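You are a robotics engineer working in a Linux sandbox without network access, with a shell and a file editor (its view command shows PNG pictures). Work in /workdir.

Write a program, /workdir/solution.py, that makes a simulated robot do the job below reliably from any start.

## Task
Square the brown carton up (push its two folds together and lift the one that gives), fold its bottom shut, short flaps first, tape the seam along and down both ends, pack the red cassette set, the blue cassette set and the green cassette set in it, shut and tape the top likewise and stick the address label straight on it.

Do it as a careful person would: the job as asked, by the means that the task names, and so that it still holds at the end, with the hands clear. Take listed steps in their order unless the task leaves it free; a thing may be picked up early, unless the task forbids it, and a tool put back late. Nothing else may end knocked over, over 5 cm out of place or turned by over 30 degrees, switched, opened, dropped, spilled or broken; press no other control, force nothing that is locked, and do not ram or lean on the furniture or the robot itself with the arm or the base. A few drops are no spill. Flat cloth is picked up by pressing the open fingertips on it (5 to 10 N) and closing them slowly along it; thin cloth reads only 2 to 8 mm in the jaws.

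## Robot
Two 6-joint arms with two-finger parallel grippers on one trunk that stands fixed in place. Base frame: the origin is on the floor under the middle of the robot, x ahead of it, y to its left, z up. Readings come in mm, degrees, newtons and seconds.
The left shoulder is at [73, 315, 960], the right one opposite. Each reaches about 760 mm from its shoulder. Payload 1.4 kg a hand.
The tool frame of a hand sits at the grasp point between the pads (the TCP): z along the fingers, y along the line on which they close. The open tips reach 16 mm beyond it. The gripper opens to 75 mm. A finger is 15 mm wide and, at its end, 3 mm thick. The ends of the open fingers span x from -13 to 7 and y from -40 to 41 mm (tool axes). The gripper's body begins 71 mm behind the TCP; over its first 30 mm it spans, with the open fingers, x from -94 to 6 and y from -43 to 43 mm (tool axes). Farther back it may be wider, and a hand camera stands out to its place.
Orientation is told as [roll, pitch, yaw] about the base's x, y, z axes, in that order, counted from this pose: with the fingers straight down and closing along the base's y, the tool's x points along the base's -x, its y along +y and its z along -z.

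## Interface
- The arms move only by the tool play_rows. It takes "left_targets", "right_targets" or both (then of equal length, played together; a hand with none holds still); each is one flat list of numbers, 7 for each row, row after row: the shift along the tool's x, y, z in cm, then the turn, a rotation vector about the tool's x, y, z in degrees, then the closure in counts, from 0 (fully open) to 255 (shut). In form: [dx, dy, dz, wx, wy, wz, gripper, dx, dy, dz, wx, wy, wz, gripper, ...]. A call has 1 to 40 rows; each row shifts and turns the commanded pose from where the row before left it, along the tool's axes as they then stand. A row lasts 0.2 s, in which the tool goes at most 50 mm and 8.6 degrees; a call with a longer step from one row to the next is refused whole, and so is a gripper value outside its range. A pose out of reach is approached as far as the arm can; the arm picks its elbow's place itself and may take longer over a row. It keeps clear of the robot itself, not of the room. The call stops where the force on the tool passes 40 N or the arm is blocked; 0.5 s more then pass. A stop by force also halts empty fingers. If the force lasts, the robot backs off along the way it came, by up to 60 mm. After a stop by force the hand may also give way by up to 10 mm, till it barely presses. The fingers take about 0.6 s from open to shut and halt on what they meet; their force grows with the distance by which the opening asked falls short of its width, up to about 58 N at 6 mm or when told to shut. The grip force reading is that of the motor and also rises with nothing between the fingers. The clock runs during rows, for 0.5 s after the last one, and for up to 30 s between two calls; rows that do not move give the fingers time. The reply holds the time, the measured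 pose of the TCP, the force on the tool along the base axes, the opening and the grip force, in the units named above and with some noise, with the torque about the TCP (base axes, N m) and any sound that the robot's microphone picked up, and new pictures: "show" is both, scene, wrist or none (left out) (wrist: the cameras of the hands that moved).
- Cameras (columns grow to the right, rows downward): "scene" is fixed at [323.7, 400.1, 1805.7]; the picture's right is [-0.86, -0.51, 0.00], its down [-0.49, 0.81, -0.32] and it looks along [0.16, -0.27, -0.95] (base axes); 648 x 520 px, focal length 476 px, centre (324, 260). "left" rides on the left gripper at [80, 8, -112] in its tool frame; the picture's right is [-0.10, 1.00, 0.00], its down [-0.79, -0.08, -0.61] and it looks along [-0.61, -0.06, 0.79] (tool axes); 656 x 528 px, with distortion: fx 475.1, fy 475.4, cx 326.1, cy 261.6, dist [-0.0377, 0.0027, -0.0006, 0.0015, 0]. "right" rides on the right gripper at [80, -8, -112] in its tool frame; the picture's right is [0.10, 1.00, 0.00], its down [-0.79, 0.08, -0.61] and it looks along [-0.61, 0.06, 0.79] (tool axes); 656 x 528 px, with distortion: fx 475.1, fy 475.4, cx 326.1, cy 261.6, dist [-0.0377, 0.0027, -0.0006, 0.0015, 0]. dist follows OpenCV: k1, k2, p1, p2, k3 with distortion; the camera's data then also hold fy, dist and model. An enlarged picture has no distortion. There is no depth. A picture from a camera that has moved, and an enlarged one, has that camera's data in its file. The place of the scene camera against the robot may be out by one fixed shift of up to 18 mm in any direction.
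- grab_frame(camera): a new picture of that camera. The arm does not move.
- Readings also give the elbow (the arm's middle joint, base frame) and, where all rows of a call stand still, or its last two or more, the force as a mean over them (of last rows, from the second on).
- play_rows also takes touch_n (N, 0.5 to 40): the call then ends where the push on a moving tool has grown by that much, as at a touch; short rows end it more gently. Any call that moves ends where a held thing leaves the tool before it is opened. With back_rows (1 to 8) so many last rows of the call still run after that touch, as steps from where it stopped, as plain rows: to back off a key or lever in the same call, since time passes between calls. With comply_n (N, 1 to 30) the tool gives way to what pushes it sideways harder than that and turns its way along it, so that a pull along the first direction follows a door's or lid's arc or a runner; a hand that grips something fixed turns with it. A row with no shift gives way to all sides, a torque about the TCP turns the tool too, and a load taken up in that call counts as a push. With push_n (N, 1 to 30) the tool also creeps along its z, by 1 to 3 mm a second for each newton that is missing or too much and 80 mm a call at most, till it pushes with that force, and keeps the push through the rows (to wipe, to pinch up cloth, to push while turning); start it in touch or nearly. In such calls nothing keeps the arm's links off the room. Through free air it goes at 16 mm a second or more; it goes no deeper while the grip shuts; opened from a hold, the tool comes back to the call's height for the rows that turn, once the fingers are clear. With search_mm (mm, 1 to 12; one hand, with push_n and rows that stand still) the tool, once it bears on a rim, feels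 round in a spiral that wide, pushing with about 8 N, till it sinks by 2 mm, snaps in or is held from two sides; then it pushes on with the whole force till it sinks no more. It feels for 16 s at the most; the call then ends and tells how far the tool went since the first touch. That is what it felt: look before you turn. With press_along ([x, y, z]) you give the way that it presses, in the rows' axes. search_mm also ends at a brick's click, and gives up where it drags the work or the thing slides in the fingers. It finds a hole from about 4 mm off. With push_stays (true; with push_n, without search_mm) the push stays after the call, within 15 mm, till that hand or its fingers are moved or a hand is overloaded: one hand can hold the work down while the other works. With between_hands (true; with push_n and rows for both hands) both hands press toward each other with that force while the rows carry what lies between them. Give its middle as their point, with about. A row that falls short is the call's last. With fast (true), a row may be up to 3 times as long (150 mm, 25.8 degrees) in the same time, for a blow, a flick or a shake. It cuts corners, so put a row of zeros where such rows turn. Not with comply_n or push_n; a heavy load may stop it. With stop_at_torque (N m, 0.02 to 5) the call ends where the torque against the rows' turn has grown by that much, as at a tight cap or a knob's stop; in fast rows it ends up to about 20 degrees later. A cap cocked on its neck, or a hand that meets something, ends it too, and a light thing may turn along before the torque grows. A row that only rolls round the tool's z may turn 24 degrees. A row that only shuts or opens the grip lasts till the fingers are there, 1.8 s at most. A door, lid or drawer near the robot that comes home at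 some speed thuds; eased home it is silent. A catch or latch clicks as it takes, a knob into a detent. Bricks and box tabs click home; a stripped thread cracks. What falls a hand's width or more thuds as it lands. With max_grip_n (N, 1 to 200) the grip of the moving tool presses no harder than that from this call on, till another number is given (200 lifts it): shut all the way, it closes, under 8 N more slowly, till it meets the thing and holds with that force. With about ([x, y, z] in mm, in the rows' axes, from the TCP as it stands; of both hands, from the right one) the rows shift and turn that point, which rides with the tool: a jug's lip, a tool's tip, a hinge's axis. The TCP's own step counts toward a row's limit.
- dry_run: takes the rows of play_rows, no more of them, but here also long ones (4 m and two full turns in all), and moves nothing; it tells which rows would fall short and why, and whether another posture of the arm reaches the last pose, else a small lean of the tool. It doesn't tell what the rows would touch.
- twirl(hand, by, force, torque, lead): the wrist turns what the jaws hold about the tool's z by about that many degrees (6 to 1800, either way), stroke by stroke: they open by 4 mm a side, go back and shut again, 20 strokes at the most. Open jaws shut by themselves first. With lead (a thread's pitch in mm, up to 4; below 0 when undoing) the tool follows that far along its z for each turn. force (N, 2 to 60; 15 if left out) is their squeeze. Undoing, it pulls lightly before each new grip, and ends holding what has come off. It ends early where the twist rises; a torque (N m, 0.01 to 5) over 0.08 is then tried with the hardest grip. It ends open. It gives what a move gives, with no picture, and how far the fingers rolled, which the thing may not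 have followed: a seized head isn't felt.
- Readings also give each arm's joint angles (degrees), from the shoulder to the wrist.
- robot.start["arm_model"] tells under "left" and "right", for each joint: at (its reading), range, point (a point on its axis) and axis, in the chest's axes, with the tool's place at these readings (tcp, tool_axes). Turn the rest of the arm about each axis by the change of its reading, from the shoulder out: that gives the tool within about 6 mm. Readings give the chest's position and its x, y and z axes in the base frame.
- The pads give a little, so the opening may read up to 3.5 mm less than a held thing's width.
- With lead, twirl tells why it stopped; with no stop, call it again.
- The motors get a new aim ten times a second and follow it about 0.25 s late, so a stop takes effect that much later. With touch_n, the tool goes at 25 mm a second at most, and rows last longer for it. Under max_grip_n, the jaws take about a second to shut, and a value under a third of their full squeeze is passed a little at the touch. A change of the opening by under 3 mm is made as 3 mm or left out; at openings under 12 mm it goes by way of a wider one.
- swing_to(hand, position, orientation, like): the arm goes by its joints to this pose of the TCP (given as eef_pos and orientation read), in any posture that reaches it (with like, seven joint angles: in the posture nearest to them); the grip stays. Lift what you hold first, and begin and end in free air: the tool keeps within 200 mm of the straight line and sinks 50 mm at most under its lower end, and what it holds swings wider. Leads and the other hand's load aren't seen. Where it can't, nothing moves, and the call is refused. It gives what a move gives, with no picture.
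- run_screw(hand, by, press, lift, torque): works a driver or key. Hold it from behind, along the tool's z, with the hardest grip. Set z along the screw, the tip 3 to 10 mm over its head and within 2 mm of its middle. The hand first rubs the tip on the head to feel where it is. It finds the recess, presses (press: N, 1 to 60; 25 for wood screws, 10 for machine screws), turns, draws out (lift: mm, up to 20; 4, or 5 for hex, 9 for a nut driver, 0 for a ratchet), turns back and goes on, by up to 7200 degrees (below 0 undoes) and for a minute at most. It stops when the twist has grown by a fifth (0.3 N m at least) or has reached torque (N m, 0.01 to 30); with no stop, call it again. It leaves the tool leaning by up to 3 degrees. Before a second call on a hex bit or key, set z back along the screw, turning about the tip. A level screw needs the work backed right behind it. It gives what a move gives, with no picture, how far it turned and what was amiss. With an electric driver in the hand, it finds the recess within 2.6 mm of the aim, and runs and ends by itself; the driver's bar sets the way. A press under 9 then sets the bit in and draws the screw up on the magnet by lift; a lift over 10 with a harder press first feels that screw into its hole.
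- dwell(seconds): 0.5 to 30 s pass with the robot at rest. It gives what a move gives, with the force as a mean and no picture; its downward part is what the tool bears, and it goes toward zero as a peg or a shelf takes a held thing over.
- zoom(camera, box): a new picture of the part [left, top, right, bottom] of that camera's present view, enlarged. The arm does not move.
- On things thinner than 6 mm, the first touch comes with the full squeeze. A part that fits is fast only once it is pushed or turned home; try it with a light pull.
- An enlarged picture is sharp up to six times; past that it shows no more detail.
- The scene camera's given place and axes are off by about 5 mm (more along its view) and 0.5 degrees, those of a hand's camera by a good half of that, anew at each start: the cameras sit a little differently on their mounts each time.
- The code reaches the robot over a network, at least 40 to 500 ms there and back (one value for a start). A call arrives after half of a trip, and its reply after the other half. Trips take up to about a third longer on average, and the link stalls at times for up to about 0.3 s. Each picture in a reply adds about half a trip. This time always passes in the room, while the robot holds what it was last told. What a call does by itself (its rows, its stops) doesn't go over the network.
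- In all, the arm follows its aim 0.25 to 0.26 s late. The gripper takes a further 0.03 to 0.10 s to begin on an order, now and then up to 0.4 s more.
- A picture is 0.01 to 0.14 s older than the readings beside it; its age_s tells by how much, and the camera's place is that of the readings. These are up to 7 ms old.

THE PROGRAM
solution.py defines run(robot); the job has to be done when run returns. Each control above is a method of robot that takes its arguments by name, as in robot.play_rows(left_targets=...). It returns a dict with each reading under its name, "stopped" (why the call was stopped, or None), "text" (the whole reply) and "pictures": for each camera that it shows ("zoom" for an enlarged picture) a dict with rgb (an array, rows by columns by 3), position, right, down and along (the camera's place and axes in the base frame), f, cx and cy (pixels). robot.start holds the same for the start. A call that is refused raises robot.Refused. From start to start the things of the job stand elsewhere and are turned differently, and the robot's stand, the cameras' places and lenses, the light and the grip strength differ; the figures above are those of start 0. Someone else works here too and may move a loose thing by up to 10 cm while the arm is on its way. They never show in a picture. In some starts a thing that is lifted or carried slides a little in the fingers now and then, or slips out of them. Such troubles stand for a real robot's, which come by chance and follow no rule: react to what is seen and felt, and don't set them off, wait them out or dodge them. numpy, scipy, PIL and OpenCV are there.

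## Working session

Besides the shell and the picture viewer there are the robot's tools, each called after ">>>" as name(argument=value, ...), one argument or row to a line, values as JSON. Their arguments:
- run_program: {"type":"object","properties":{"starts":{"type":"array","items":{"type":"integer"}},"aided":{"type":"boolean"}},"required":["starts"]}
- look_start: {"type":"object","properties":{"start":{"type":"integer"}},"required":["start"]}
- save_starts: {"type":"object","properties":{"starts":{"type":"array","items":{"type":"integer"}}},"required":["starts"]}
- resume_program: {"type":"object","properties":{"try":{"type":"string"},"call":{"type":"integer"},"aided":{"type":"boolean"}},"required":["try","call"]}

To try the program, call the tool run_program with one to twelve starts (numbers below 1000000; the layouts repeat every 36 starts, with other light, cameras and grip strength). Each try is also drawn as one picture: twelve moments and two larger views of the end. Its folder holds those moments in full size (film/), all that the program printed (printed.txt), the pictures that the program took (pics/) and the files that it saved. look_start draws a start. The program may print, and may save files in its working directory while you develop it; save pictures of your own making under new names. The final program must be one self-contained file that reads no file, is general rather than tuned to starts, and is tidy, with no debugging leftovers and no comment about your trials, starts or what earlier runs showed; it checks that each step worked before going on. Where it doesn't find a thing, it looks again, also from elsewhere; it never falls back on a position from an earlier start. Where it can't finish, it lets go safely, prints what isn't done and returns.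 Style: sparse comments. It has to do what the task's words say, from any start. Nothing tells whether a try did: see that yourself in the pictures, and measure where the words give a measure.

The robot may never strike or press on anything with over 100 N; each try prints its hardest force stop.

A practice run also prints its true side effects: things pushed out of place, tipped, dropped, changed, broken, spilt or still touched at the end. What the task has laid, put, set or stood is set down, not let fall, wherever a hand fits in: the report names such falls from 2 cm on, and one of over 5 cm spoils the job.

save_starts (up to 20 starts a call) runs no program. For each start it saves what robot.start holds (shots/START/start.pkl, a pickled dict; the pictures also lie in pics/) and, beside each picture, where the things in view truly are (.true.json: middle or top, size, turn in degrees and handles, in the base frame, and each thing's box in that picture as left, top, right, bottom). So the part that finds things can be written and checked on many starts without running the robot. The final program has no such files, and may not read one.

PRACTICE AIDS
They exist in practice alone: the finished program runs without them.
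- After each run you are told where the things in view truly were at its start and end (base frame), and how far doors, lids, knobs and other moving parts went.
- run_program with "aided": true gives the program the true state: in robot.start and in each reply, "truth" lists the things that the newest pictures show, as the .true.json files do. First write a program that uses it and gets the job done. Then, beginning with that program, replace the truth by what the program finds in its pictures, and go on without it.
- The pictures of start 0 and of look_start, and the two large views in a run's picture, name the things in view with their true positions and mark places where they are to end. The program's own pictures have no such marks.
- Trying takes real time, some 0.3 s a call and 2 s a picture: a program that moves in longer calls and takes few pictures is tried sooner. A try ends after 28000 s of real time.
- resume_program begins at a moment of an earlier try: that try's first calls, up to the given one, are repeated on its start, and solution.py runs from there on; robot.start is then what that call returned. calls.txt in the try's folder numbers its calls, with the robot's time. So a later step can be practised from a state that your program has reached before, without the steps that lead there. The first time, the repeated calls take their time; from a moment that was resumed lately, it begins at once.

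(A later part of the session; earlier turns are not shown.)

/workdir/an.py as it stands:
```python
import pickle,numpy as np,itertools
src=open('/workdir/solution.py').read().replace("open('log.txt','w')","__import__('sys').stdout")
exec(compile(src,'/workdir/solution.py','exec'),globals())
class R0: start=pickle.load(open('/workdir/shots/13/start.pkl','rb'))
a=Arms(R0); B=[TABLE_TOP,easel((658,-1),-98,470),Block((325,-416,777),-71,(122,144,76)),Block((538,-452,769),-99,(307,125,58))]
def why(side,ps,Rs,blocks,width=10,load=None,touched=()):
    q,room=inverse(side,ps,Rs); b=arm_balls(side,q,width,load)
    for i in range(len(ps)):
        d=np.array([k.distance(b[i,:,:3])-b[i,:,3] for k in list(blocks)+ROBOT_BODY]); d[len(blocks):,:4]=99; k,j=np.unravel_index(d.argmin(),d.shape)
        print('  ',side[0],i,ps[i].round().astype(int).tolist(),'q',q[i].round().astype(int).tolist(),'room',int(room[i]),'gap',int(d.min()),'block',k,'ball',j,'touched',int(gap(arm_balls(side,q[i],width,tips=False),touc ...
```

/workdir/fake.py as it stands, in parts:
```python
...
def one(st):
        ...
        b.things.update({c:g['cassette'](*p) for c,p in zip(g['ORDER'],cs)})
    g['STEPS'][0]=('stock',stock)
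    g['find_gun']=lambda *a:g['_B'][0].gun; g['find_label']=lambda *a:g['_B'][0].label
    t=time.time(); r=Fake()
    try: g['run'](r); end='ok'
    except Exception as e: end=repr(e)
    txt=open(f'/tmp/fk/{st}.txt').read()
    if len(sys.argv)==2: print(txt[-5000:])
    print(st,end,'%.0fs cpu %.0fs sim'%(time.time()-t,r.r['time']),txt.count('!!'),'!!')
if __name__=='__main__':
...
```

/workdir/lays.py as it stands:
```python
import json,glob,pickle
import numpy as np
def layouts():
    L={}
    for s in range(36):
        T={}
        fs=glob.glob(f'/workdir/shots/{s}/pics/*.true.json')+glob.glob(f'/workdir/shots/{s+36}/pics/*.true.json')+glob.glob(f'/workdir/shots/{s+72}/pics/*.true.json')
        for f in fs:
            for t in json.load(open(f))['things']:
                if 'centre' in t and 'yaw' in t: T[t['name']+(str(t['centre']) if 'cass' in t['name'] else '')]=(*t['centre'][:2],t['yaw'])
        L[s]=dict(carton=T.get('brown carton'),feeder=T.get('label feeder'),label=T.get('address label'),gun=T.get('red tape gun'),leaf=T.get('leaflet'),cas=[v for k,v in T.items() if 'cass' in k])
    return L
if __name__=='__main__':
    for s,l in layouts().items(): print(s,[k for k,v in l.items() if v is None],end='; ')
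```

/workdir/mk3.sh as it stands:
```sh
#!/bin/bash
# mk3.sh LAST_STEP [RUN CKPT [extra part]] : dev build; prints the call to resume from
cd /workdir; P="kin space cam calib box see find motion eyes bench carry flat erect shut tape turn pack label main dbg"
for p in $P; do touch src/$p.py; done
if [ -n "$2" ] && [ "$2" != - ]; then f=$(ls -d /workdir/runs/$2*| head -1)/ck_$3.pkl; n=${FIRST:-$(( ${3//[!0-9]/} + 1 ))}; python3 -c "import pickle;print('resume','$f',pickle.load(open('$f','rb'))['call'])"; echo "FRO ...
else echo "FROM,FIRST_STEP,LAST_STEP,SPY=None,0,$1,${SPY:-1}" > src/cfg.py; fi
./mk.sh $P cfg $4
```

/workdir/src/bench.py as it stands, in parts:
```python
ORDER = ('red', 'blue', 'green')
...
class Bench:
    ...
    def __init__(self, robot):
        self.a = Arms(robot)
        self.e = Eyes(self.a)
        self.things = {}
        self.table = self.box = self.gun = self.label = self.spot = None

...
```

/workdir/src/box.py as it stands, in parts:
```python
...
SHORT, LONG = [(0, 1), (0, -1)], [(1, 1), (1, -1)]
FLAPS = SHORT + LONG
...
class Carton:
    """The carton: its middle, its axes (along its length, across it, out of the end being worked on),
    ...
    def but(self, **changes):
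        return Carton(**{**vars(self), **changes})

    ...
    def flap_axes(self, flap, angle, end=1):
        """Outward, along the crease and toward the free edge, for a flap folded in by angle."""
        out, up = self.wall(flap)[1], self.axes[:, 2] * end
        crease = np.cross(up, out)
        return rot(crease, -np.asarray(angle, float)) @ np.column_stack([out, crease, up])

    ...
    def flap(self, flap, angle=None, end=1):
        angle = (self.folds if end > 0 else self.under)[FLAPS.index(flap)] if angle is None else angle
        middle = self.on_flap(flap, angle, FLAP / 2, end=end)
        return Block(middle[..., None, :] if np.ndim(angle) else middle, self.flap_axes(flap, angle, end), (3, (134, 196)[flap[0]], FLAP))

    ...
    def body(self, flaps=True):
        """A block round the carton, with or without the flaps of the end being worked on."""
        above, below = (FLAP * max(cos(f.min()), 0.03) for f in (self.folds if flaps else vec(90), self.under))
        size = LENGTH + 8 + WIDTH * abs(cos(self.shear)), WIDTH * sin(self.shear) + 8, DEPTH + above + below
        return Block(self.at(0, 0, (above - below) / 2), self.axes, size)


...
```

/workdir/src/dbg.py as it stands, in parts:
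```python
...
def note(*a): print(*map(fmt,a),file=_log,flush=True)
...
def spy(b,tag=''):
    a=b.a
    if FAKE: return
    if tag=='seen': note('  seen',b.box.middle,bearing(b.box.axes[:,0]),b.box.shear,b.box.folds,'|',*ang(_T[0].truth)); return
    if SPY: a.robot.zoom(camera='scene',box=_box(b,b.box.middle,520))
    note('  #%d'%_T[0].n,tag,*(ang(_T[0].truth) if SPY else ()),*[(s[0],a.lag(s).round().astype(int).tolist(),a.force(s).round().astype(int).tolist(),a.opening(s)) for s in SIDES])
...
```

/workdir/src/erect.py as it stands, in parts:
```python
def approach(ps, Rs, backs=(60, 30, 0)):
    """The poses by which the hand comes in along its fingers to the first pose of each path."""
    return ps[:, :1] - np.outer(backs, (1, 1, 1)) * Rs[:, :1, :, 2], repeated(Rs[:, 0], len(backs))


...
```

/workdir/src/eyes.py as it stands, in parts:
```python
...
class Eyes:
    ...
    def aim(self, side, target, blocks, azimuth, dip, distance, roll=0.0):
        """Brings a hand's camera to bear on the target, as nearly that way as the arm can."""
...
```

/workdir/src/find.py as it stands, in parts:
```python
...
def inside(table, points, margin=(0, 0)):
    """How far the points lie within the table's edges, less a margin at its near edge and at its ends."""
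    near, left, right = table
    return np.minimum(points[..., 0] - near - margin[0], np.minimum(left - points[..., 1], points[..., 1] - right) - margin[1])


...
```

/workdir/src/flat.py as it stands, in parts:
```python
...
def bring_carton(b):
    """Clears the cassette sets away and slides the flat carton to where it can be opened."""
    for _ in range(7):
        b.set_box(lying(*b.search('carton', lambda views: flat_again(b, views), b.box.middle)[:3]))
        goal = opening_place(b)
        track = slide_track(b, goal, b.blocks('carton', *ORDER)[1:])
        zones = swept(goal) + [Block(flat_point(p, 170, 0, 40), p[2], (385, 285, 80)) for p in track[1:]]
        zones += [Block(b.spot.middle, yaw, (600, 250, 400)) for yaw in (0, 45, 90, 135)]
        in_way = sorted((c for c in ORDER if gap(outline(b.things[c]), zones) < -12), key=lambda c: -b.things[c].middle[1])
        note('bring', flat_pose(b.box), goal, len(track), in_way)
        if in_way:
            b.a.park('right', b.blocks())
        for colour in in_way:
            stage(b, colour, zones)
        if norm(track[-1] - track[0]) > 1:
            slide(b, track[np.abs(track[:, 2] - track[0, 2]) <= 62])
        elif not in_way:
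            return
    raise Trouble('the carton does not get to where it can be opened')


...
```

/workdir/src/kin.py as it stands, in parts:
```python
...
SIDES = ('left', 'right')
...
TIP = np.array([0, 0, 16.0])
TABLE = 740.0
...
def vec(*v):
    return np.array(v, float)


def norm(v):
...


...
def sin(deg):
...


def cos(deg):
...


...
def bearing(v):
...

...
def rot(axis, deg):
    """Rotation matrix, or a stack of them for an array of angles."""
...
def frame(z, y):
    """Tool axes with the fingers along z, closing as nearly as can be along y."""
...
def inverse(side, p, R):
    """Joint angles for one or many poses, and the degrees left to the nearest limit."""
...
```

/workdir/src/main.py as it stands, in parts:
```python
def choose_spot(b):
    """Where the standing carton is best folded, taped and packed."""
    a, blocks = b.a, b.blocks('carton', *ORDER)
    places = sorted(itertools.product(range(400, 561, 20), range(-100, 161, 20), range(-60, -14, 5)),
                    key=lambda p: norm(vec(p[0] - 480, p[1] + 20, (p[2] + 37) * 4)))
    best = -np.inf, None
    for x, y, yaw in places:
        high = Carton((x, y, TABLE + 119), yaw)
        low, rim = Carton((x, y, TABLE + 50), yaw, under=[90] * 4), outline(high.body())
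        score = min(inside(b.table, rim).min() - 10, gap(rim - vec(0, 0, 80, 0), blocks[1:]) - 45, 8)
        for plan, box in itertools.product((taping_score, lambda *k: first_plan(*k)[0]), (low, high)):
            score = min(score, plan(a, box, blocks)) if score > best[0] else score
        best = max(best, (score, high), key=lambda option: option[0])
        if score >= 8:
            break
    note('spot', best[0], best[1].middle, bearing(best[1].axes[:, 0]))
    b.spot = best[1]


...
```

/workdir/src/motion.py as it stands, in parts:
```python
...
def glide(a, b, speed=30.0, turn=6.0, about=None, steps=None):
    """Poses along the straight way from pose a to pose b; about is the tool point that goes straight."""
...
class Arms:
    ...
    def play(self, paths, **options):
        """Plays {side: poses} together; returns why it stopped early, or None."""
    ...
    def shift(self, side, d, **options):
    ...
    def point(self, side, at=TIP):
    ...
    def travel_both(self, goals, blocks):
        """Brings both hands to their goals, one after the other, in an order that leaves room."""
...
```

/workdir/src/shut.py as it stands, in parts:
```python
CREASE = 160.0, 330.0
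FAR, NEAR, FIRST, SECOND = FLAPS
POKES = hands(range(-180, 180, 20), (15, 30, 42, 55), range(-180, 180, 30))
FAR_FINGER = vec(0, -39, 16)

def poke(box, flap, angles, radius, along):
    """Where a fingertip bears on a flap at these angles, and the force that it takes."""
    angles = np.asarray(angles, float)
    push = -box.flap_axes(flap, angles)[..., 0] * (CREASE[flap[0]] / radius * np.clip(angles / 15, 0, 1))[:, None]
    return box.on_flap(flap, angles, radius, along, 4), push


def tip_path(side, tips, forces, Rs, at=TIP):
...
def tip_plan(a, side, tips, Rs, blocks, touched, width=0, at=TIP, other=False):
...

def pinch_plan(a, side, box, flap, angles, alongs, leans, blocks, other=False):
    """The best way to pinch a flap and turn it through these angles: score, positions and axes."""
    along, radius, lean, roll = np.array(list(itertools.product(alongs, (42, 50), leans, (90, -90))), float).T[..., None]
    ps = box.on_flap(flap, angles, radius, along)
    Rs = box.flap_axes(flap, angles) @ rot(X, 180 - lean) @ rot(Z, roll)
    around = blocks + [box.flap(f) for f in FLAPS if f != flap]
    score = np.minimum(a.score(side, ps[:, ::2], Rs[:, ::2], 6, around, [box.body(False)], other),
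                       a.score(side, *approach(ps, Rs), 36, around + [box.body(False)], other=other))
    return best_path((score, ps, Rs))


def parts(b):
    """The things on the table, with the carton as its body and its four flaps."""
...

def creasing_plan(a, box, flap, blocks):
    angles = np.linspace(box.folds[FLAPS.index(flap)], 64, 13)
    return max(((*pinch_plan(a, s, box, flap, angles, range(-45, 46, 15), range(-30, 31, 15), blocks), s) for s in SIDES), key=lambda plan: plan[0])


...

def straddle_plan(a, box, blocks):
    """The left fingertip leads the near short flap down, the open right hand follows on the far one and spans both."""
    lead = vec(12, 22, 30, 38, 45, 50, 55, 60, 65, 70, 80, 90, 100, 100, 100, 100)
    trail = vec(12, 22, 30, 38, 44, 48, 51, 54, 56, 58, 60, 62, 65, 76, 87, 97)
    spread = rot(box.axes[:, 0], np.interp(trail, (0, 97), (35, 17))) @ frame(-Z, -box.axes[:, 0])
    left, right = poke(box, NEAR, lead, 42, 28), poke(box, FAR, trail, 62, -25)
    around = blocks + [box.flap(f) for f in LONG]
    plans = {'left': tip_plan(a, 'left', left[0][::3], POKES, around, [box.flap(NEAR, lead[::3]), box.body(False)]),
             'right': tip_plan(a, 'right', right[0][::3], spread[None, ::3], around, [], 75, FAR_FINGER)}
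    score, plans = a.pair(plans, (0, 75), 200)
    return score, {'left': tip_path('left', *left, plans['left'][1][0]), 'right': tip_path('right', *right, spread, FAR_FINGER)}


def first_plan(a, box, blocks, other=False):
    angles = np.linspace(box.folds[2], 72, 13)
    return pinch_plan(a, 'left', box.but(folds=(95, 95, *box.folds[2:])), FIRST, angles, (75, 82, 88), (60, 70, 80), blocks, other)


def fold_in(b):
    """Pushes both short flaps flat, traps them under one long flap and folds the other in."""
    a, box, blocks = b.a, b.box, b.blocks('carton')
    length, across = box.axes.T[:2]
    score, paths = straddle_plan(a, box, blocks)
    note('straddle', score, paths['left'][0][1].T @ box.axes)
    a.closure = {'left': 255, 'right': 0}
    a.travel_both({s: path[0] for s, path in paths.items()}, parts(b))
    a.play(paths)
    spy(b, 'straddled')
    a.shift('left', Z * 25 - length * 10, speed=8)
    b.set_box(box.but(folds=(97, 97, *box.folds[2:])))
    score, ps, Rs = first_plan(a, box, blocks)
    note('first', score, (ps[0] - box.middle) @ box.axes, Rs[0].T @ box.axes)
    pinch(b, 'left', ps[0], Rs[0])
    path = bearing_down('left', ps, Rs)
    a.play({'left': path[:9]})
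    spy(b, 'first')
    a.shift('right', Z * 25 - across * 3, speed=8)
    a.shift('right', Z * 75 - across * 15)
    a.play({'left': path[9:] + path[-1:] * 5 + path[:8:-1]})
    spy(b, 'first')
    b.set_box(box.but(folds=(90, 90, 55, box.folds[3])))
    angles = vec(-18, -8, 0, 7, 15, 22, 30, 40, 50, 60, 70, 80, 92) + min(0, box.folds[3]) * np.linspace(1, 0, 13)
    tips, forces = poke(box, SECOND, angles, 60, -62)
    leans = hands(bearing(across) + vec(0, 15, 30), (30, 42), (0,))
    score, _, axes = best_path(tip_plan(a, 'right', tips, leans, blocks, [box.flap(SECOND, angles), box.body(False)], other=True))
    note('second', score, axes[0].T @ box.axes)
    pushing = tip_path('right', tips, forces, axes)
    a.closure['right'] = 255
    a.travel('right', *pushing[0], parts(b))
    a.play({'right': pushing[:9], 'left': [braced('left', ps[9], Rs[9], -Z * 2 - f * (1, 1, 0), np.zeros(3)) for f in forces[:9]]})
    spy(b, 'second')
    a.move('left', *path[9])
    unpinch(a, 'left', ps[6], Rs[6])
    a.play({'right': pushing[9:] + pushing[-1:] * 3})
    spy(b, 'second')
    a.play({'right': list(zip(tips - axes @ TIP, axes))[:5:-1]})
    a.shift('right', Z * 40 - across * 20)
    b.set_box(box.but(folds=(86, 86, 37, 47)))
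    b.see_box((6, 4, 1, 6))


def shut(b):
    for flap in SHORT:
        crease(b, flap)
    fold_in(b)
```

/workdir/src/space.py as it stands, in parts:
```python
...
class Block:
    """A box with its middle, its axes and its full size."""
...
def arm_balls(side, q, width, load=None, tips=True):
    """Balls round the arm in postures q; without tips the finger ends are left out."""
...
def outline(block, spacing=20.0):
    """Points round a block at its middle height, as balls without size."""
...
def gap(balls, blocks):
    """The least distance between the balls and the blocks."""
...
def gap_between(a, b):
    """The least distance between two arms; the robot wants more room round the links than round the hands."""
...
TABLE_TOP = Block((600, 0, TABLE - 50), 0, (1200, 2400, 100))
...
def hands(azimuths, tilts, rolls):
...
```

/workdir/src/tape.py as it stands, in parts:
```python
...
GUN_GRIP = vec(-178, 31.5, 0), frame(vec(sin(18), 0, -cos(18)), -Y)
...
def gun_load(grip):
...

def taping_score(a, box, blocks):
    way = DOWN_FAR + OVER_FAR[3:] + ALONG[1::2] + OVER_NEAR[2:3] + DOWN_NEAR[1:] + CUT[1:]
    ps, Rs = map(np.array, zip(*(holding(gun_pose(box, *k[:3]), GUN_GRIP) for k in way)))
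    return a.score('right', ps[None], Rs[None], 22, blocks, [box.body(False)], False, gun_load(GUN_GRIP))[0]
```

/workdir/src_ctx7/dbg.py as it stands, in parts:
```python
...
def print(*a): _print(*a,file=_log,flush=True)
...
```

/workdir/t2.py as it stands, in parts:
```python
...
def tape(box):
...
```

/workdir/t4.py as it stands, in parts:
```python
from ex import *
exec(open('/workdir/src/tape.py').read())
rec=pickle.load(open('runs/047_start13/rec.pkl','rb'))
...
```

```bash
cd /workdir; python3 - <<'E'
s=open('src/shut.py').read()
s=s.replace("def pinch_plan(a, side, box, flap, angles, alongs, leans, blocks, other=False):","def pinch_plan(a, side, box, flap, angles, grips, blocks):")
s=s.replace("itertools.product(alongs, (42, 50), leans, (90, -90))","itertools.product(*grips, (90, -90))")
s=s.replace("[box.body(False)], other),","[box.body(False)], False),").replace("around + [box.body(False)], other=other))","around + [box.body(False)], other=False))")
s=s.replace('''    angles = np.linspace(box.folds[FLAPS.index(flap)], 64, 13)
    return max(((*pinch_plan(a, s, box, flap, angles, range(-45, 46, 15), range(-30, 31, 15), blocks), s) for s in SIDES), key=lambda plan: plan[0])''','''    angles, grips = np.linspace(box.folds[FLAPS.index(flap)], 57, 13), (range(-54, 55, 9), (58,), range(-30, 31, 10))
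    return max(((*pinch_plan(a, s, box, flap, angles, grips, blocks), s) for s in SIDES), key=lambda plan: plan[0])''')
s=s.replace("def first_plan(a, box, blocks, other=False):","def first_plan(a, box, blocks):").replace("angles, (75, 82, 88), (60, 70, 80), blocks, other)","angles, ((75, 82, 88), (42, 50, 56), (60, 70, 80)), blocks)")
open('src/shut.py','w').write(s)
E
./mk3.sh 5; cat > a1.py <<'E'
from an import *
import time
B=[TABLE_TOP]
for z,u in((859,0),(790,90)):
  print('z',z,'cells: tape first straddle far near')
  for yaw in(-25,-37,-50):
    for x in(440,480,520):
      row=''
      for y in(-100,-40,20,80):
        box=Carton((x,y,z),yaw,under=[u]*4)
        s=[taping_score(a,box,B),first_plan(a,box,B)[0],straddle_plan(a,box,B)[0],creasing_plan(a,box,FAR,B)[0],creasing_plan(a,box.but(folds=(30,0,0,0)),NEAR,B)[0]]
        row+=' '.join('%3d'%max(v,-99) for v in s)+'  |'
      print(yaw,x,row)
E
time python3 a1.py
```

```text
z 859 cells: tape first straddle far near
-25 440  11   8   5   3  -9  |  3   8   5   3   0  | -5   6   5   2  -2  | -5   6   5  -5  -2  |
-25 480  12   8   5   0 -19  | 14   8   5  -4 -15  | 10   6   5  -6  -9  |  3   6  -7 -11  -6  |
-25 520  -1   8   5   0 -17  | -1   8   1  -7 -24  | -5   7  -6 -14 -19  |-11   6 -22 -21 -23  |
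-37 440  11   8   5   5  -2  |  0   6   5   4   1  |  1   6   5   3   1  | -1   0   5   2  -1  |
-37 480  15   8   5   3   0  | 15   6   5   3  -1  | 15   6   5   0   0  | 14   3  -5  -2  -2  |
-37 520  15   8   5  -3  -5  | 15   8   5  -6  -3  | 12   6  -4  -3  -3  |  5   6 -20 -11  -2  |
-50 440  15   6   5   7   2  | 15   6   5   7   1  |  9   2   5   5   1  |  8  -1   5   3  -2  |
-50 480  15   8   5   5   1  | 15   6   5   3   1  | 15   6   5   3  -1  |  5   2  -5   2   0  |
-50 520  15   8   5   3   0  | 15   8   5   2   1  | 15   6  -2  -1  -2  |  1   6 -19  -3  -3  |
z 790 cells: tape first straddle far near
-25 440 -17  -6   5   7  -2  |-17  -3   5   7  -2  |-17   0   5   3  -1  |-17 -13   5   3  -2  |
-25 480  -8   4   5   3  -9  | -8   2   5   3  -1  | -8   0   5   2  -3  | -8  -6   2  -2  -2  |
-25 520   2   8   5   0 -17  | 11   6   5  -3 -16  | 11   4   4  -3 -11  |  4  -2 -12 -13 -16  |
-37 440 -13   0   5   8   1  |-13   0   5   7   1  |-13   0   5   7   1  |-13  -9   5   3   1  |
-37 480   3   6   5   7  -1  |  3   1   5   5   1  |  3  -6   5   3   1  |  3  -3   4   2  -2  |
-37 520  11   6   5   3  -2  | 11   5   5   3  -1  | 11   0   5  -1  -2  | 11   0 -10  -1  -3  |
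-50 440   1   0   5   8   6  |  1   0   5   8   6  |  1  -7   5   7   6  |  1 -18   5   7   1  |
-50 480  11   4   5   7   2  | 11  -2   5   7   6  | 11  -1   5   7   1  | 11  -9   5   3  -1  |
-50 520  15   6   5   5   1  | 15   1   5   3   1  | 15  -3   5   3   1  | 15  -2  -9   1  -2  |
real	0m25.478s
user	0m25.419s
sys	0m0.190s
```

```bash
cd /workdir; cat > a1.py <<'E'
from an import *
B=[TABLE_TOP]
for z,u,y in((859,0,-40),(790,90,-40),(790,90,20)):
  box=Carton((490,y,z),-40,under=[u]*4)
  for leans in((60,70,80),(30,40,50)):
    s,ps,Rs=pinch_plan(a,'left',box.but(folds=(95,95,0,0)),FIRST,np.linspace(0,72,13),((60,75,82,88),(42,50,56),leans),B)
    print(z,y,s,(ps[0]-box.middle)@box.axes,Rs[0].T@box.axes)
    n=approach(ps[None],Rs[None]); why('left',np.r_[n[0][0,:1],ps[::4]],np.r_[n[1][0,:1],Rs[::4]],B+[box.flap(SECOND)],6,touched=[box.body(False)])
E
time python3 a1.py
```

```text
859 -40 6.463146149829328 [-88.  72.  98.] [[-0.3  0.  -0.9]
 [-0.   1.   0. ]
 [ 0.9  0.  -0.3]]
   l 0 [426, 108, 978] q [21, -7, 140, -21, 72, -6] room 35 gap 99 block 2 ball 0 touched 93
   l 1 [469, 72, 957] q [25, 7, 131, -27, 75, -5] room 44 gap 99 block 2 ball 0 touched 50
   l 2 [456, 56, 953] q [35, 7, 135, -34, 93, -24] room 39 gap 68 block 1 ball 15 touched 42
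   l 3 [445, 43, 940] q [44, 14, 139, -49, 108, -45] room 35 gap 22 block 1 ball 12 touched 25
   l 4 [438, 35, 922] q [49, 29, 141, -72, 118, -69] room 15 gap 8 block 1 ball 52 touched 5
859 -40 -7.14367793207949 [-88.  72.  98.] [[-0.6  0.  -0.8]
 [-0.   1.   0. ]
 [ 0.8  0.  -0.6]]
   l 0 [434, 101, 996] q [24, 1, 112, 18, 78, -10] room 62 gap 99 block 2 ball 0 touched 107
   l 1 [469, 72, 957] q [26, 12, 109, 10, 79, -9] room 66 gap 99 block 2 ball 0 touched 57
   l 2 [456, 56, 953] q [38, 11, 115, 2, 104, -20] room 59 gap 59 block 1 ball 15 touched 49
   l 3 [445, 43, 940] q [48, 16, 122, -15, 126, -35] room 52 gap 0 block 1 ball 12 touched 30
   l 4 [438, 35, 922] q [54, 30, 127, -47, 141, -61] room 36 gap -9 block 1 ball 42 touched 0
790 -40 1.9436683714382035 [-82.  72. 104.] [[-0.3  0.  -0.9]
 [-0.   1.   0. ]
 [ 0.9  0.  -0.3]]
   l 0 [430, 104, 915] q [22, 5, 146, -40, 73, -6] room 28 gap 99 block 2 ball 0 touched 95
   l 1 [473, 68, 894] q [25, 19, 135, -43, 76, -5] room 40 gap 92 block 0 ball 32 touched 56
   l 2 [459, 50, 889] q [36, 20, 139, -50, 94, -24] room 36 gap 66 block 1 ball 15 touched 47
   l 3 [447, 36, 875] q [45, 30, 140, -65, 109, -45] room 22 gap 17 block 1 ball 12 touched 29
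   l 4 [439, 27, 855] q [50, 47, 137, -86, 119, -69] room 1 gap 2 block 1 ball 42 touched 4
790 -40 -7.143677932079453 [-88.  72.  98.] [[-0.6  0.  -0.8]
 [-0.   1.   0. ]
 [ 0.8  0.  -0.6]]
   l 0 [434, 101, 927] q [24, 5, 124, 2, 78, -10] room 51 gap 99 block 2 ball 0 touched 107
   l 1 [469, 72, 888] q [26, 19, 118, -5, 79, -9] room 57 gap 99 block 2 ball 0 touched 57
   l 2 [456, 56, 884] q [38, 19, 123, -14, 104, -20] room 51 gap 59 block 1 ball 15 touched 49
   l 3 [445, 43, 871] q [48, 27, 127, -31, 126, -35] room 48 gap 0 block 1 ball 12 touched 30
   l 4 [438, 35, 853] q [55, 44, 127, -61, 142, -60] room 27 gap -9 block 1 ball 42 touched 0
790 20 -3.0596278640429375 [-60.  72. 104.] [[-0.3  0.  -0.9]
 [-0.   1.   0. ]
 [ 0.9  0.  -0.3]]
   l 0 [447, 150, 915] q [12, 5, 145, -38, 64, -10] room 29 gap 99 block 2 ball 0 touched 84
   l 1 [490, 114, 894] q [16, 19, 135, -42, 68, -8] room 40 gap 92 block 0 ball 32 touched 56
   l 2 [476, 96, 889] q [27, 19, 141, -51, 86, -27] room 34 gap 58 block 1 ball 15 touched 47
   l 3 [464, 82, 875] q [36, 28, 144, -69, 101, -47] room 19 gap 0 block 1 ball 12 touched 29
   l 4 [456, 73, 855] q [42, 46, 142, -91, 111, -70] room -3 gap -11 block 1 ball 42 touched 0
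790 20 -7.143677932079522 [-88.  72.  98.] [[-0.6  0.  -0.8]
 [-0.   1.   0. ]
 [ 0.8  0.  -0.6]]
   l 0 [434, 161, 927] q [14, 1, 128, 4, 70, -17] room 47 gap 99 block 2 ball 0 touched 107
   l 1 [469, 132, 888] q [17, 14, 123, -5, 73, -15] room 51 gap 99 block 2 ball 0 touched 57
   l 2 [456, 116, 884] q [30, 12, 132, -18, 97, -25] room 43 gap 59 block 1 ball 15 touched 49
   l 3 [445, 103, 871] q [41, 21, 138, -38, 120, -39] room 37 gap 0 block 1 ball 12 touched 30
   l 4 [438, 95, 853] q [48, 40, 139, -72, 136, -63] room 16 gap -9 block 1 ball 42 touched 0
real	0m0.657s
user	0m0.817s
sys	0m0.036s
```

```bash
cd /workdir; cat > a1.py <<'E'
from an import *
box=Carton((490,-40,859),-40); length,across=box.axes.T[:2]
lead = vec(-10, 8, 22, 38, 50, 60, 70, 80, 90, 100, 100, 100, 100)
trail = vec(-10, 10, 28, 42, 51, 56, 58, 60, 62, 65, 76, 87, 97)
spread = rot(length, np.interp(trail, (0, 97), (35, 17))) @ frame(-Z, -length)
right=poke(box,FAR,trail,62,-25)[0]-spread@FAR_FINGER
rb=arm_balls('right',inverse('right',right,spread)[0],75)
why('right',right[::2],spread[::2],B+[box.flap(f) for f in LONG],75)
for w,al in((75,0),(60,0),(50,0)):
 for t in(25,35,45,55):
  for flip in(1,-1):
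    R=frame(length*sin(t)-Z*cos(t),across*flip)
    tips=poke(box,NEAR,lead,np.interp(lead,(0,60),(58,42)),al)[0]
    s,ps,Rs=tip_plan(a,'left',tips,R[None],B+[box.flap(f) for f in LONG],[box.flap(NEAR,lead),box.body(False)],w)
    lb=arm_balls('left',inverse('left',ps[0],Rs[0])[0],w)
    print(w,t,flip,s,gap_between(lb,rb).round())
E
time python3 a1.py
```

```text
   r 0 [528, -116, 976] q [18, 33, 67, 50, 72, -27] room 27 gap 22 block 5 ball 36 touched 1000
   r 1 [497, -89, 974] q [23, 33, 67, 54, 77, -23] room 27 gap 23 block 5 ball 36 touched 1000
   r 2 [483, -76, 960] q [26, 35, 66, 57, 80, -21] room 26 gap 22 block 5 ball 36 touched 1000
   r 3 [479, -72, 954] q [27, 35, 65, 57, 81, -21] room 25 gap 20 block 5 ball 49 touched 1000
   r 4 [478, -71, 950] q [28, 36, 65, 57, 81, -21] room 25 gap 18 block 5 ball 39 touched 1000
   r 5 [473, -66, 937] q [29, 38, 64, 59, 82, -20] room 24 gap 15 block 5 ball 49 touched 1000
   r 6 [472, -63, 915] q [30, 42, 62, 60, 84, -20] room 22 gap 11 block 5 ball 21 touched 1000
75 25 1 [9.7] [ 87.  48.  18.  -1.  -9. -12. -17. -21. -20. -16. -25. -28. -28.]
75 25 -1 [-59.8] [103.  67.  43.  24.  14.   8.   2.  -3.  -8. -10.  -3.  -1.  -2.]
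75 35 1 [9.7] [107.  69.  39.  18.   7.  -0.  -5.  -9.  -9. -11. -19. -12.  -8.]
75 35 -1 [-60.] [131.  93.  66.  48.  38.  32.  26.  20.  16.  14.  16.  21.  18.]
75 45 1 [9.7] [126.  89.  61.  38.  26.  20.  14.  11.   9.   5.   1.   0.   3.]
75 45 -1 [-60.2] [146. 110.  80.  57.  45.  40.  37.  36.  37.  35.  29.  21.  19.]
75 55 1 [9.8] [144. 107.  76.  54.  42.  37.  33.  29.  24.  20.  19.  14.  14.]
75 55 -1 [-60.6] [147. 111.  81.  58.  46.  41.  38.  37.  38.  40.  30.  22.  20.]
60 25 1 [15.] [ 86.  48.  18.  -1. -10. -14. -17. -21. -20. -16. -25. -28. -28.]
60 25 -1 [-59.8] [103.  67.  43.  24.  14.   8.   2.  -3.  -8. -10.  -3.  -1.  -2.]
60 35 1 [15.] [105.  68.  39.  18.   7.  -0.  -5.  -9.  -9. -11. -19. -10. -10.]
60 35 -1 [-60.] [131.  93.  66.  48.  38.  32.  26.  20.  16.  14.  16.  19.  16.]
60 45 1 [14.6] [125.  87.  57.  34.  22.  16.  13.  11.   6.   3.   1.  -6.  -1.]
60 45 -1 [-60.2] [147. 110.  80.  56.  44.  39.  36.  35.  36.  35.  27.  19.  17.]
60 55 1 [10.5] [144. 106.  76.  52.  40.  33.  29.  26.  22.  19.  16.  11.  13.]
60 55 -1 [-60.6] [148. 111.  80.  57.  45.  40.  37.  36.  37.  39.  28.  20.  17.]
50 25 1 [15.] [ 85.  47.  18.  -1. -10. -14. -17. -21. -20. -16. -25. -28. -28.]
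50 25 -1 [-59.8] [103.  67.  43.  24.  14.   8.   2.  -3.  -8. -10.  -3.  -1.  -2.]
50 35 1 [15.] [105.  67.  38.  15.   4.  -0.  -5.  -9.  -9. -11. -19. -13. -14.]
50 35 -1 [-60.] [131.  93.  66.  48.  38.  32.  26.  20.  16.  14.  16.  18.  16.]
50 45 1 [14.6] [124.  86.  56.  32.  19.  13.  10.   8.   4.   1.  -2.  -9.  -2.]
50 45 -1 [-60.2] [148. 110.  79.  56.  44.  39.  36.  35.  36.  35.  27.  19.  17.]
50 55 1 [10.5] [144. 105.  75.  51.  38.  32.  27.  25.  21.  18.  14.   9.  12.]
50 55 -1 [-60.6] [149. 111.  80.  57.  45.  40.  37.  36.  37.  39.  28.  20.  17.]
real	0m0.654s
user	0m0.749s
sys	0m0.097s
```

```bash
cd /workdir; python3 - <<'E'
s=open('src/shut.py').read()
i=s.index('def creasing_plan'); j=s.index('def first_plan')
s=s[:i]+'''def straddle_plan(a, box, blocks):
    """The open left hand leads the near short flap down; the open right hand follows on the far one and spans both."""
    length, across = box.axes.T[:2]
    lead = vec(-12, 0, 8, 15, 22, 30, 38, 45, 52, 60, 70, 80, 90, 100, 100, 100, 100)
    trail = vec(-12, 0, 9, 18, 27, 35, 42, 47, 51, 55, 58, 60, 62, 65, 76, 87, 97)
    ways = {'left': (*poke(box, NEAR, lead, np.interp(lead, (0, 60), (58, 42)), 0), frame(length * sin(54) - Z * cos(54), across), TIP),
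            'right': (*poke(box, FAR, trail, 62.5, -25), rot(length, np.interp(trail, (0, 97), (35, 17))) @ frame(-Z, -length), FAR_FINGER)}
    around = blocks + [box.flap(f) for f in LONG]
    score = min(tip_plan(a, s, tips, np.broadcast_to(Rs, (1, len(tips), 3, 3)), around, [], 75, at)[0][0] for s, (tips, _, Rs, at) in ways.items())
    return score, {s: tip_path(s, *way) for s, way in ways.items()}


'''+s[j:]
s=s.replace("np.linspace(box.folds[2], 72, 13)","np.linspace(box.folds[2], 66, 13)")
s=s.replace("push = -box.flap_axes(flap, angles)[..., 0] * (CREASE[flap[0]] / radius * np.clip(angles / 15, 0, 1))[:, None]","push = -box.flap_axes(flap, angles)[..., 0] * (CREASE[flap[0]] / radius * np.clip(angles / 15, 0, 1))[:, None]")
s=s.replace('''    a.closure = {'left': 255, 'right': 0}
    a.travel_both({s: path[0] for s, path in paths.items()}, parts(b))
    a.play(paths)
    spy(b, 'straddled')
    a.shift('left', Z * 25 - length * 10, speed=8)
''','''    a.closure = dict.fromkeys(SIDES, 0)
    a.travel_both({s: (path[0][0] - path[0][1][:, 2] * 50, path[0][1]) for s, path in paths.items()}, parts(b))
    a.play({s: glide(a.aim[s], path[0], 15) for s, path in paths.items()})
    spy(b, 'ready')
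    a.play({s: path[:7] for s, path in paths.items()})
    spy(b, 'short')
    a.play({s: path[7:14] for s, path in paths.items()})
    spy(b, 'short')
    a.play({s: path[14:] for s, path in paths.items()})
    note('right', (a.point('right') - box.middle) @ box.axes, 'left', (a.point('left') - box.middle) @ box.axes)
    spy(b, 'straddled')
    a.shift('left', Z * 15 - length * 15, speed=8)
    a.shift('left', Z * 10 - length * 50)
''')
s=s.replace("path[:9]})\n    spy(b, 'first')","path[:10]})\n    spy(b, 'first')").replace("path[9:] + path[-1:] * 5 + path[:8:-1]","path[10:] + path[-1:] * 5 + path[:9:-1]").replace("ps[9], Rs[9]","ps[10], Rs[10]").replace("*path[9])","*path[10])").replace("folds=(86, 86, 37, 47)","folds=(86, 86, 34, 47)")
s=s[:s.index('def shut(b)')].replace('def fold_in(b)','def shut(b)').rstrip()+'\n'
s=s.replace("POKES = hands(range(-180, 180, 20), (15, 30, 42, 55), range(-180, 180, 30))\n","")
open('src/shut.py','w').write(s)
s=open('src/main.py').read()
s='''def work_spot(b, height, under):
    """Where the standing carton is best folded and taped."""
    a, blocks = b.a, b.blocks('carton', *ORDER)
    places = sorted(itertools.product(range(400, 561, 20), range(-120, 161, 20), range(-60, -14, 5)),
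                    key=lambda p: norm(vec(p[0] - 485, p[1] + 50, (p[2] + 40) * 4)))
    best = -np.inf, None
    for x, y, yaw in places:
        box = Carton((x, y, TABLE + height), yaw, under=[under] * 4)
        rim = outline(Block((x, y, TABLE + 30), yaw, box.body().size))
        score = min(inside(b.table, rim).min() - 10, gap(rim, blocks[1:]) - 45, 8)
        for plan, bonus in ((taping_plan, 0), (straddle_plan, 1), (first_plan, 2)):
            score = min(score, plan(a, box, blocks)[0] + bonus) if score > best[0] else score
        best = max(best, (score, box), key=lambda option: option[0])
        if score >= 8:
            break
    note('spot', best[0], best[1].middle, bearing(best[1].axes[:, 0]))
    return best[1]


def choose_spots(b):
    b.spot, b.packing_spot = work_spot(b, 119, 0), work_spot(b, 50, 90)


'''+s[s.index('STEPS'):].replace('choose_spot','choose_spots')
open('src/main.py','w').write(s)
s=open('src/tape.py').read()
s=s.replace("def taping_score","def taping_plan").replace("False, gun_load(GUN_GRIP))[0]","False, gun_load(GUN_GRIP))")
open('src/tape.py','w').write(s)
s=open('src/bench.py').read()
s=s.replace("self.label = self.spot = None","self.label = self.spot = self.packing_spot = None")
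open('src/bench.py','w').write(s)
s=open('src/flat.py').read()
s=s.replace("[Block(b.spot.middle, yaw, (600, 250, 400)) for yaw in (0, 45, 90, 135)]","[Block(s.middle, yaw, (560, 232, 400)) for s in (b.spot, b.packing_spot) for yaw in (0, 45, 90, 135)]")
open('src/flat.py','w').write(s)
E
./mk3.sh 5; export OMP_NUM_THREADS=1; python3 fake.py 13 | tail -12; time python3 fake.py; grep -h spot /tmp/fk/*.txt | paste - - | cut -c1-100
```

```text
opened [487.  71. -88.  82.]
>> 3 stand it up
stand 10.0 left [399.9  48.5 903.9] [ 0.61 -0.75 -0.27]
>> 4 square it
square 9.7 78.0 140.0
>> 5 fold the bottom shut
straddle 8.7 [[-0.59 -0.   -0.81] [ 0.    1.   -0.  ] [ 0.81 -0.   -0.59]]
right [ -0.6 -27.   38.4] left [-72.7   0.1  26.8]
first 12.2 [-88.  72. 104.] [[-0.17  0.   -0.98] [-0.    1.    0.  ] [ 0.98 -0.   -0.17]]
second 15.0 [[ 0.19 -0.72 -0.67] [-0.97 -0.26  0.  ] [-0.17  0.65 -0.74]]

13 ok 6s cpu 153s sim 0 !!
spot 8 [520. -20. 859.] -50.0	spot 7.3 [520.   0. 790.] -25.0
spot 8 [520. -60. 859.] -40.0	spot 8 [520. -60. 790.] -40.0
spot 8 [520. -20. 859.] -50.0	spot 7.3 [520.   0. 790.] -25.0
spot 8 [480. -40. 859.] -40.0	spot 8 [500. -40. 790.] -35.0
spot 8 [480. -60. 859.] -40.0	spot 8 [480. -60. 790.] -40.0
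spot 8 [480. -60. 859.] -40.0	spot 8 [480. -60. 790.] -40.0
spot 4.7 [520. -20. 859.] -60.0	spot 5.6 [520.  20. 790.] -60.0
spot 8 [440.  80. 859.] -50.0	spot 1.7 [480.  80. 790.] -40.0
spot 8 [480. -20. 859.] -40.0	spot 8 [500. -20. 790.] -35.0
spot -1.5 [520.  20. 859.] -55.0	spot 2.5 [520.  40. 790.] -55.0
spot 8 [500. -60. 859.] -40.0	spot 8 [500. -60. 790.] -40.0
spot 8 [480. -20. 859.] -40.0	spot 8 [500. -20. 790.] -35.0
spot 8 [460. -20. 859.] -45.0	spot 8 [520.   0. 790.] -35.0
spot 8 [480. -60. 859.] -40.0	spot 8 [480. -60. 790.] -40.0
spot 8 [480. -20. 859.] -40.0	spot 8 [500. -20. 790.] -35.0
spot 8 [480.  20. 859.] -40.0	spot 6.5 [520.  20. 790.] -30.0
spot 8 [460. -20. 859.] -40.0	spot 8 [520. -20. 790.] -30.0
spot 8 [440.   0. 859.] -45.0	spot 3.7 [520.  40. 790.] -60.0
spot 8 [420. -20. 859.] -55.0	spot 1.3 [420. -20. 790.] -60.0
spot 8 [480. -40. 859.] -40.0	spot 8 [500. -40. 790.] -40.0
spot 8 [480. -20. 859.] -40.0	spot 8 [500. -20. 790.] -35.0
spot 8 [480. -20. 859.] -35.0	spot 6.8 [500. -20. 790.] -35.0
spot 8 [480.  20. 859.] -40.0	spot 5.1 [500.  20. 790.] -30.0
spot 8 [460.  40. 859.] -40.0	spot 5.5 [520.  20. 790.] -30.0
spot 8 [460.   0. 859.] -40.0	spot 2.0 [480.  60. 790.] -55.0
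spot 8 [440.  20. 859.] -50.0	spot 4.0 [500.  40. 790.] -30.0
spot 8 [480. -20. 859.] -30.0	spot 8 [520. -20. 790.] -30.0
spot 8 [480. -60. 859.] -40.0	spot 8 [480. -60. 790.] -40.0
spot 8 [440.  80. 859.] -50.0	spot 1.7 [480.  80. 790.] -40.0
spot 2.5 [440. 100. 859.] -45.0	spot -4.4 [460. 120. 790.] -40.0
spot 8 [460.  40. 859.] -40.0	spot 4.9 [500.  20. 790.] -30.0
real	3m48.865s
user	7m13.931s
sys	0m10.727s
```

```bash
cd /workdir; sed -i "s/txt.count('!!'),'!!')/txt.count('!!'),'!!',flush=True)/" fake.py; for i in $(seq 0 35); do echo -n "$i:$(grep -c '!!' /tmp/fk/$i.txt) $(grep -h '^Trouble\|Error' /tmp/fk/$i.txt | tail -1 | cut -c1-60) $(grep -h '^>>' /tmp/fk/$i.txt | tail -1| cut -c1-5); "; done
```

```text
0:0 Trouble: there is no room for the blue cassette set >> 2 ; 1:0 Trouble: the blue cassette set is out of reach >> 2 ; 2:0 TypeError: 'NoneType' object is not subscriptable >> 0 ; 3:1  >> 5 ; 4:0  >> 5 ; 5:0 Trouble: there is no room for the red cassette set >> 2 ; 6:0 Trouble: there is no room for the red cassette set >> 2 ; 7:0 TypeError: lying() argument after * must be an iterable, not >> 0 ; 8:0 TypeError: 'NoneType' object is not subscriptable >> 0 ; 9:1 Trouble: the arms cannot both get to their places >> 4 ; 10:0 Trouble: there is no room for the blue cassette set >> 2 ; 11:0  >> 5 ; 12:0  >> 5 ; 13:0  >> 5 ; 14:0 Trouble: the green cassette set is out of reach >> 2 ; 15:1 Trouble: the arms cannot both get to their places >> 4 ; 16:1  >> 5 ; 17:0 Trouble: there is no room for the red cassette set >> 2 ; 18:0  >> 5 ; 19:1  >> 5 ; 20:0 Trouble: there is no room for the red cassette set >> 2 ; 21:0  >> 5 ; 22:0 TypeError: lying() argument after * must be an iterable, not >> 0 ; 23:0 Trouble: the blue cassette set is out of reach >> 2 ; 24:0 Trouble: there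 is no room for the blue cassette set >> 2 ; 25:0  >> 5 ; 26:0 Trouble: the arms cannot both get to their places >> 4 ; 27:0 TypeError: 'NoneType' object is not subscriptable >> 0 ; 28:0  >> 5 ; 29:0  >> 5 ; 30:1  >> 5 ; 31:0 Trouble: the arms cannot both get to their places >> 4 ; 32:1 Trouble: the arms cannot both get to their places >> 4 ; 33:1  >> 5 ; 34:0 Trouble: there is no room for the red cassette set >> 2 ; 35:0 Trouble: there is no room for the blue cassette set >> 2 ; 
```

>>> run_program(
  starts=[13],
  aided=true,
)

```text
start 13: the program ran to its end; ended at 401 s after 268 calls; force stops 0; side effects: none; picture: runs/058_start13/film.png
truly, at the start (base frame, mm): brown carton middle [487.0, 71.0, 742.0], turned -88.0 degrees; cassette set middle [334.0, 405.0, 776.0], turned -81.0 degrees; brown carton inside top [444.0, 70.0, 813.0], turned -88.0 degrees; cassette set middle [346.0, 212.0, 776.0], turned 174.0 degrees; cassette set middle [508.0, 344.0, 776.0], turned -116.0 degrees; address label middle [305.0, -424.0, 815.0], turned -71.0 degrees; brown carton back bottom flap middle [408.0, -72.0, 751.0], turned to 0.0 degrees (shut 90.0, open 0.0); brown carton front bottom flap middle [403.0, 68.0, 742.0], turned to 0.0 degrees (shut 90.0, open 0.0); brown carton left bottom flap middle [406.0, 98.0, 748.0], turned to 0.0 degrees (shut 90.0, open 0.0); brown carton back wall middle [492.0, -68.0, 751.0], turned to 178.0 degrees (shut 90.0, open 0.0); brown carton left wall middle [485.0, 102.0, 748.0], turned to 2.0 degrees (shut 90.0, open 0.0); brown carton back top flap middle [576.0, -65.0, 751.0], turned to 0.0 degrees (shut 90.0, open 0.0); brown carton front top flap middle [570.0, 75.0, 742.0], turned to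 0.0 degrees (shut 90.0, open 0.0); brown carton left top flap middle [565.0, 105.0, 748.0], turned to 0.0 degrees (shut 90.0, open 0.0); label feeder middle [330.0, -416.0, 777.0], turned -71.0 degrees
truly, at the end (base frame, mm): brown carton middle [497.0, 184.0, 742.0], turned -84.0 degrees; cassette set middle [334.0, 405.0, 776.0], turned -81.0 degrees; brown carton inside top [455.0, 180.0, 813.0], turned -84.0 degrees; cassette set middle [430.0, 432.0, 776.0], turned 90.0 degrees; cassette set middle [508.0, 345.0, 776.0], turned -116.0 degrees; address label middle [305.0, -424.0, 815.0], turned -71.0 degrees; brown carton left bottom flap middle [414.0, 207.0, 761.0], turned to 0.0 degrees (shut 90.0, open 0.0); brown carton back bottom flap middle [428.0, 39.0, 776.0], turned to -0.0 degrees (shut 90.0, open 0.0); brown carton front bottom flap middle [413.0, 175.0, 742.0], turned to 0.9 degrees (shut 90.0, open 0.0); brown carton right bottom flap middle [435.0, 8.0, 757.0], turned to -0.0 degrees (shut 90.0, open 0.0); brown carton left wall middle [493.0, 216.0, 761.0], turned to 12.7 degrees (shut 90.0, open 0.0); brown carton back wall middle [511.0, 48.0, 776.0], turned to 167.3 degrees (shut 90.0, open 0.0); brown carton left top flap middle [573.0, 224.0, 761.0], turned to -0.3 degrees (shut 90.0, open 0.0); brown carton back top flap middle [595.0, 57.0, 776.0], turned to 0.6 degrees (shut 90.0, open 0.0); brown carton front top flap middle [580.0, 193.0, 743.0], turned to 1.2 degrees (shut 90.0, open 0.0)
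truly, parts that move: brown carton back bottom flap turns from 90 (shut) to 0 (open) degrees: 0 at the start, 0 to 0 on the way, -0 at the end; brown carton front bottom flap turns from 90 (shut) to 0 (open) degrees: 0 at the start, 0 to 1.3 on the way, 0.9 at the end; brown carton left bottom flap turns from 90 (shut) to 0 (open) degrees: 0 at the start, 0 to 0.6 on the way, 0 at the end; brown carton back wall turns from 90 (shut) to 0 (open) degrees: 178 at the start, 151.1 to 178 on the way, 167.3 at the end; brown carton left wall turns from 90 (shut) to 0 (open) degrees: 2 at the start, 2 to 28.9 on the way, 12.7 at the end; brown carton back top flap turns from 90 (shut) to 0 (open) degrees: 0 at the start, 0 to 0.6 on the way, 0.6 at the end; brown carton front top flap turns from 90 (shut) to 0 (open) degrees: 0 at the start, 0 to 1.2 on the way, 1.2 at the end; brown carton left top flap turns from 90 (shut) to 0 (open) degrees: 0 at the start, -0.3 to 0 on the way, -0.3 at the end
```

```bash
cd /workdir; cat > log.sh <<'E'
#!/bin/bash
cd /workdir; d=$(ls -dt runs/${RUN}* | head -1); echo $d; tail -${1:-60} $d/log.txt | sed 's/[][(),]/ /g; s/\. / /g; s/  */ /g' | cut -c1-${2:-190}
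E
./log.sh 70
```

```text
runs/058_start13
>> 0 find the things
== checkpoint 0 call 94 t 137.9 cpu 25.1
>> 1 find room to work
spot 8 460 -60 859 -40.0
spot 6.4 440 -120 790 -55.0
== checkpoint 1 call 94 t 137.9 cpu 32.7
>> 2 open the carton
bring 478.7 64.8 -88.3 480 90 -90 4 blue 
pick blue 0 0 0 26 0 0 -1 15.0 15.0
slide 13.7 478.7 64.8 -88.3 480 90 -90 
moved? -0.3 1.3 -0 1.0 1350
bring 481.5 80.8 -90.6 481.5 80.8 -90.6 3 
open 9.2 -25.0 0.13 0.7 -0.71 0.29 0.77 -0.57 0.37 -0 -0.93 
moved? -0.2 0.27 -0.27 1.0 1900
levels left=4.6 right=7.5
at ledge 0.1 -112.2 14.4 
on ledge -0.2 -111.8 12.9 
under 336.8 -25.9 8.3 0.5 -113.1 11.4 
 #179 lifted W 2.0 506 38.5 746.5 -86.0 0 l -12 -2 -9 -2 0 8 0.0 r 0 2 3 0 1 0 0.0 
 #181 over W 2.0 506 38.5 746.5 -86.0 0 l -12 -2 -9 0 1 6 0.0 r 3 1 2 -1 -1 1 0.0 
opened 493 101.8 -86.5 3.6 
 #192 opened W 2.0 506 38.5 746.5 -86.0 0 l -6 -3 2 -1 0 -1 0.0 r 0 -1 1 -1 0 -1 0.0 
bring 493.3 102.1 -86.2 493.3 102.1 -86.2 5 
open 10.0 -25.0 0.31 0.63 -0.71 0.18 0.62 -0.77 0.37 0.02 -0.93 
moved? -0.24 0.02 -0.03 1.0 1820
levels left=4.3 right=6.7
at ledge 0.5 -113.7 10.9 
on ledge -0 -113.4 7.5 
under 336.3 -23.1 7.6 1.7 -118.2 4.5 
 #236 lifted W 28.9 Fb:1 508.5 61 778.5 -84.0 1 l -12 -5 -14 0 2 10 0.3 r -9 11 5 3 -4 -1 0.0 
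 #238 over W 12.7 Ft:1 504 116 759 -84.0 0 l -11 -7 -14 -1 1 10 0.0 r -2 0 -2 -2 -1 0 0.0 
Traceback most recent call last :
 File "solution.py" line 1842 in run
 note '>>' i name ; step b ; save b i 
 ~~~~^^^
 File "solution.py" line 1476 in open_carton
 found = b.search 'carton' lambda v: best_fit shape guesses 8 8 4 7 v 'card' b.solids 'carton' 10 lying *pose 82 .middle 
 File "solution.py" line 1139 in search
 raise Trouble f'the {name} is not to be seen' 
<run_path>.Trouble: the carton is not to be seen
```

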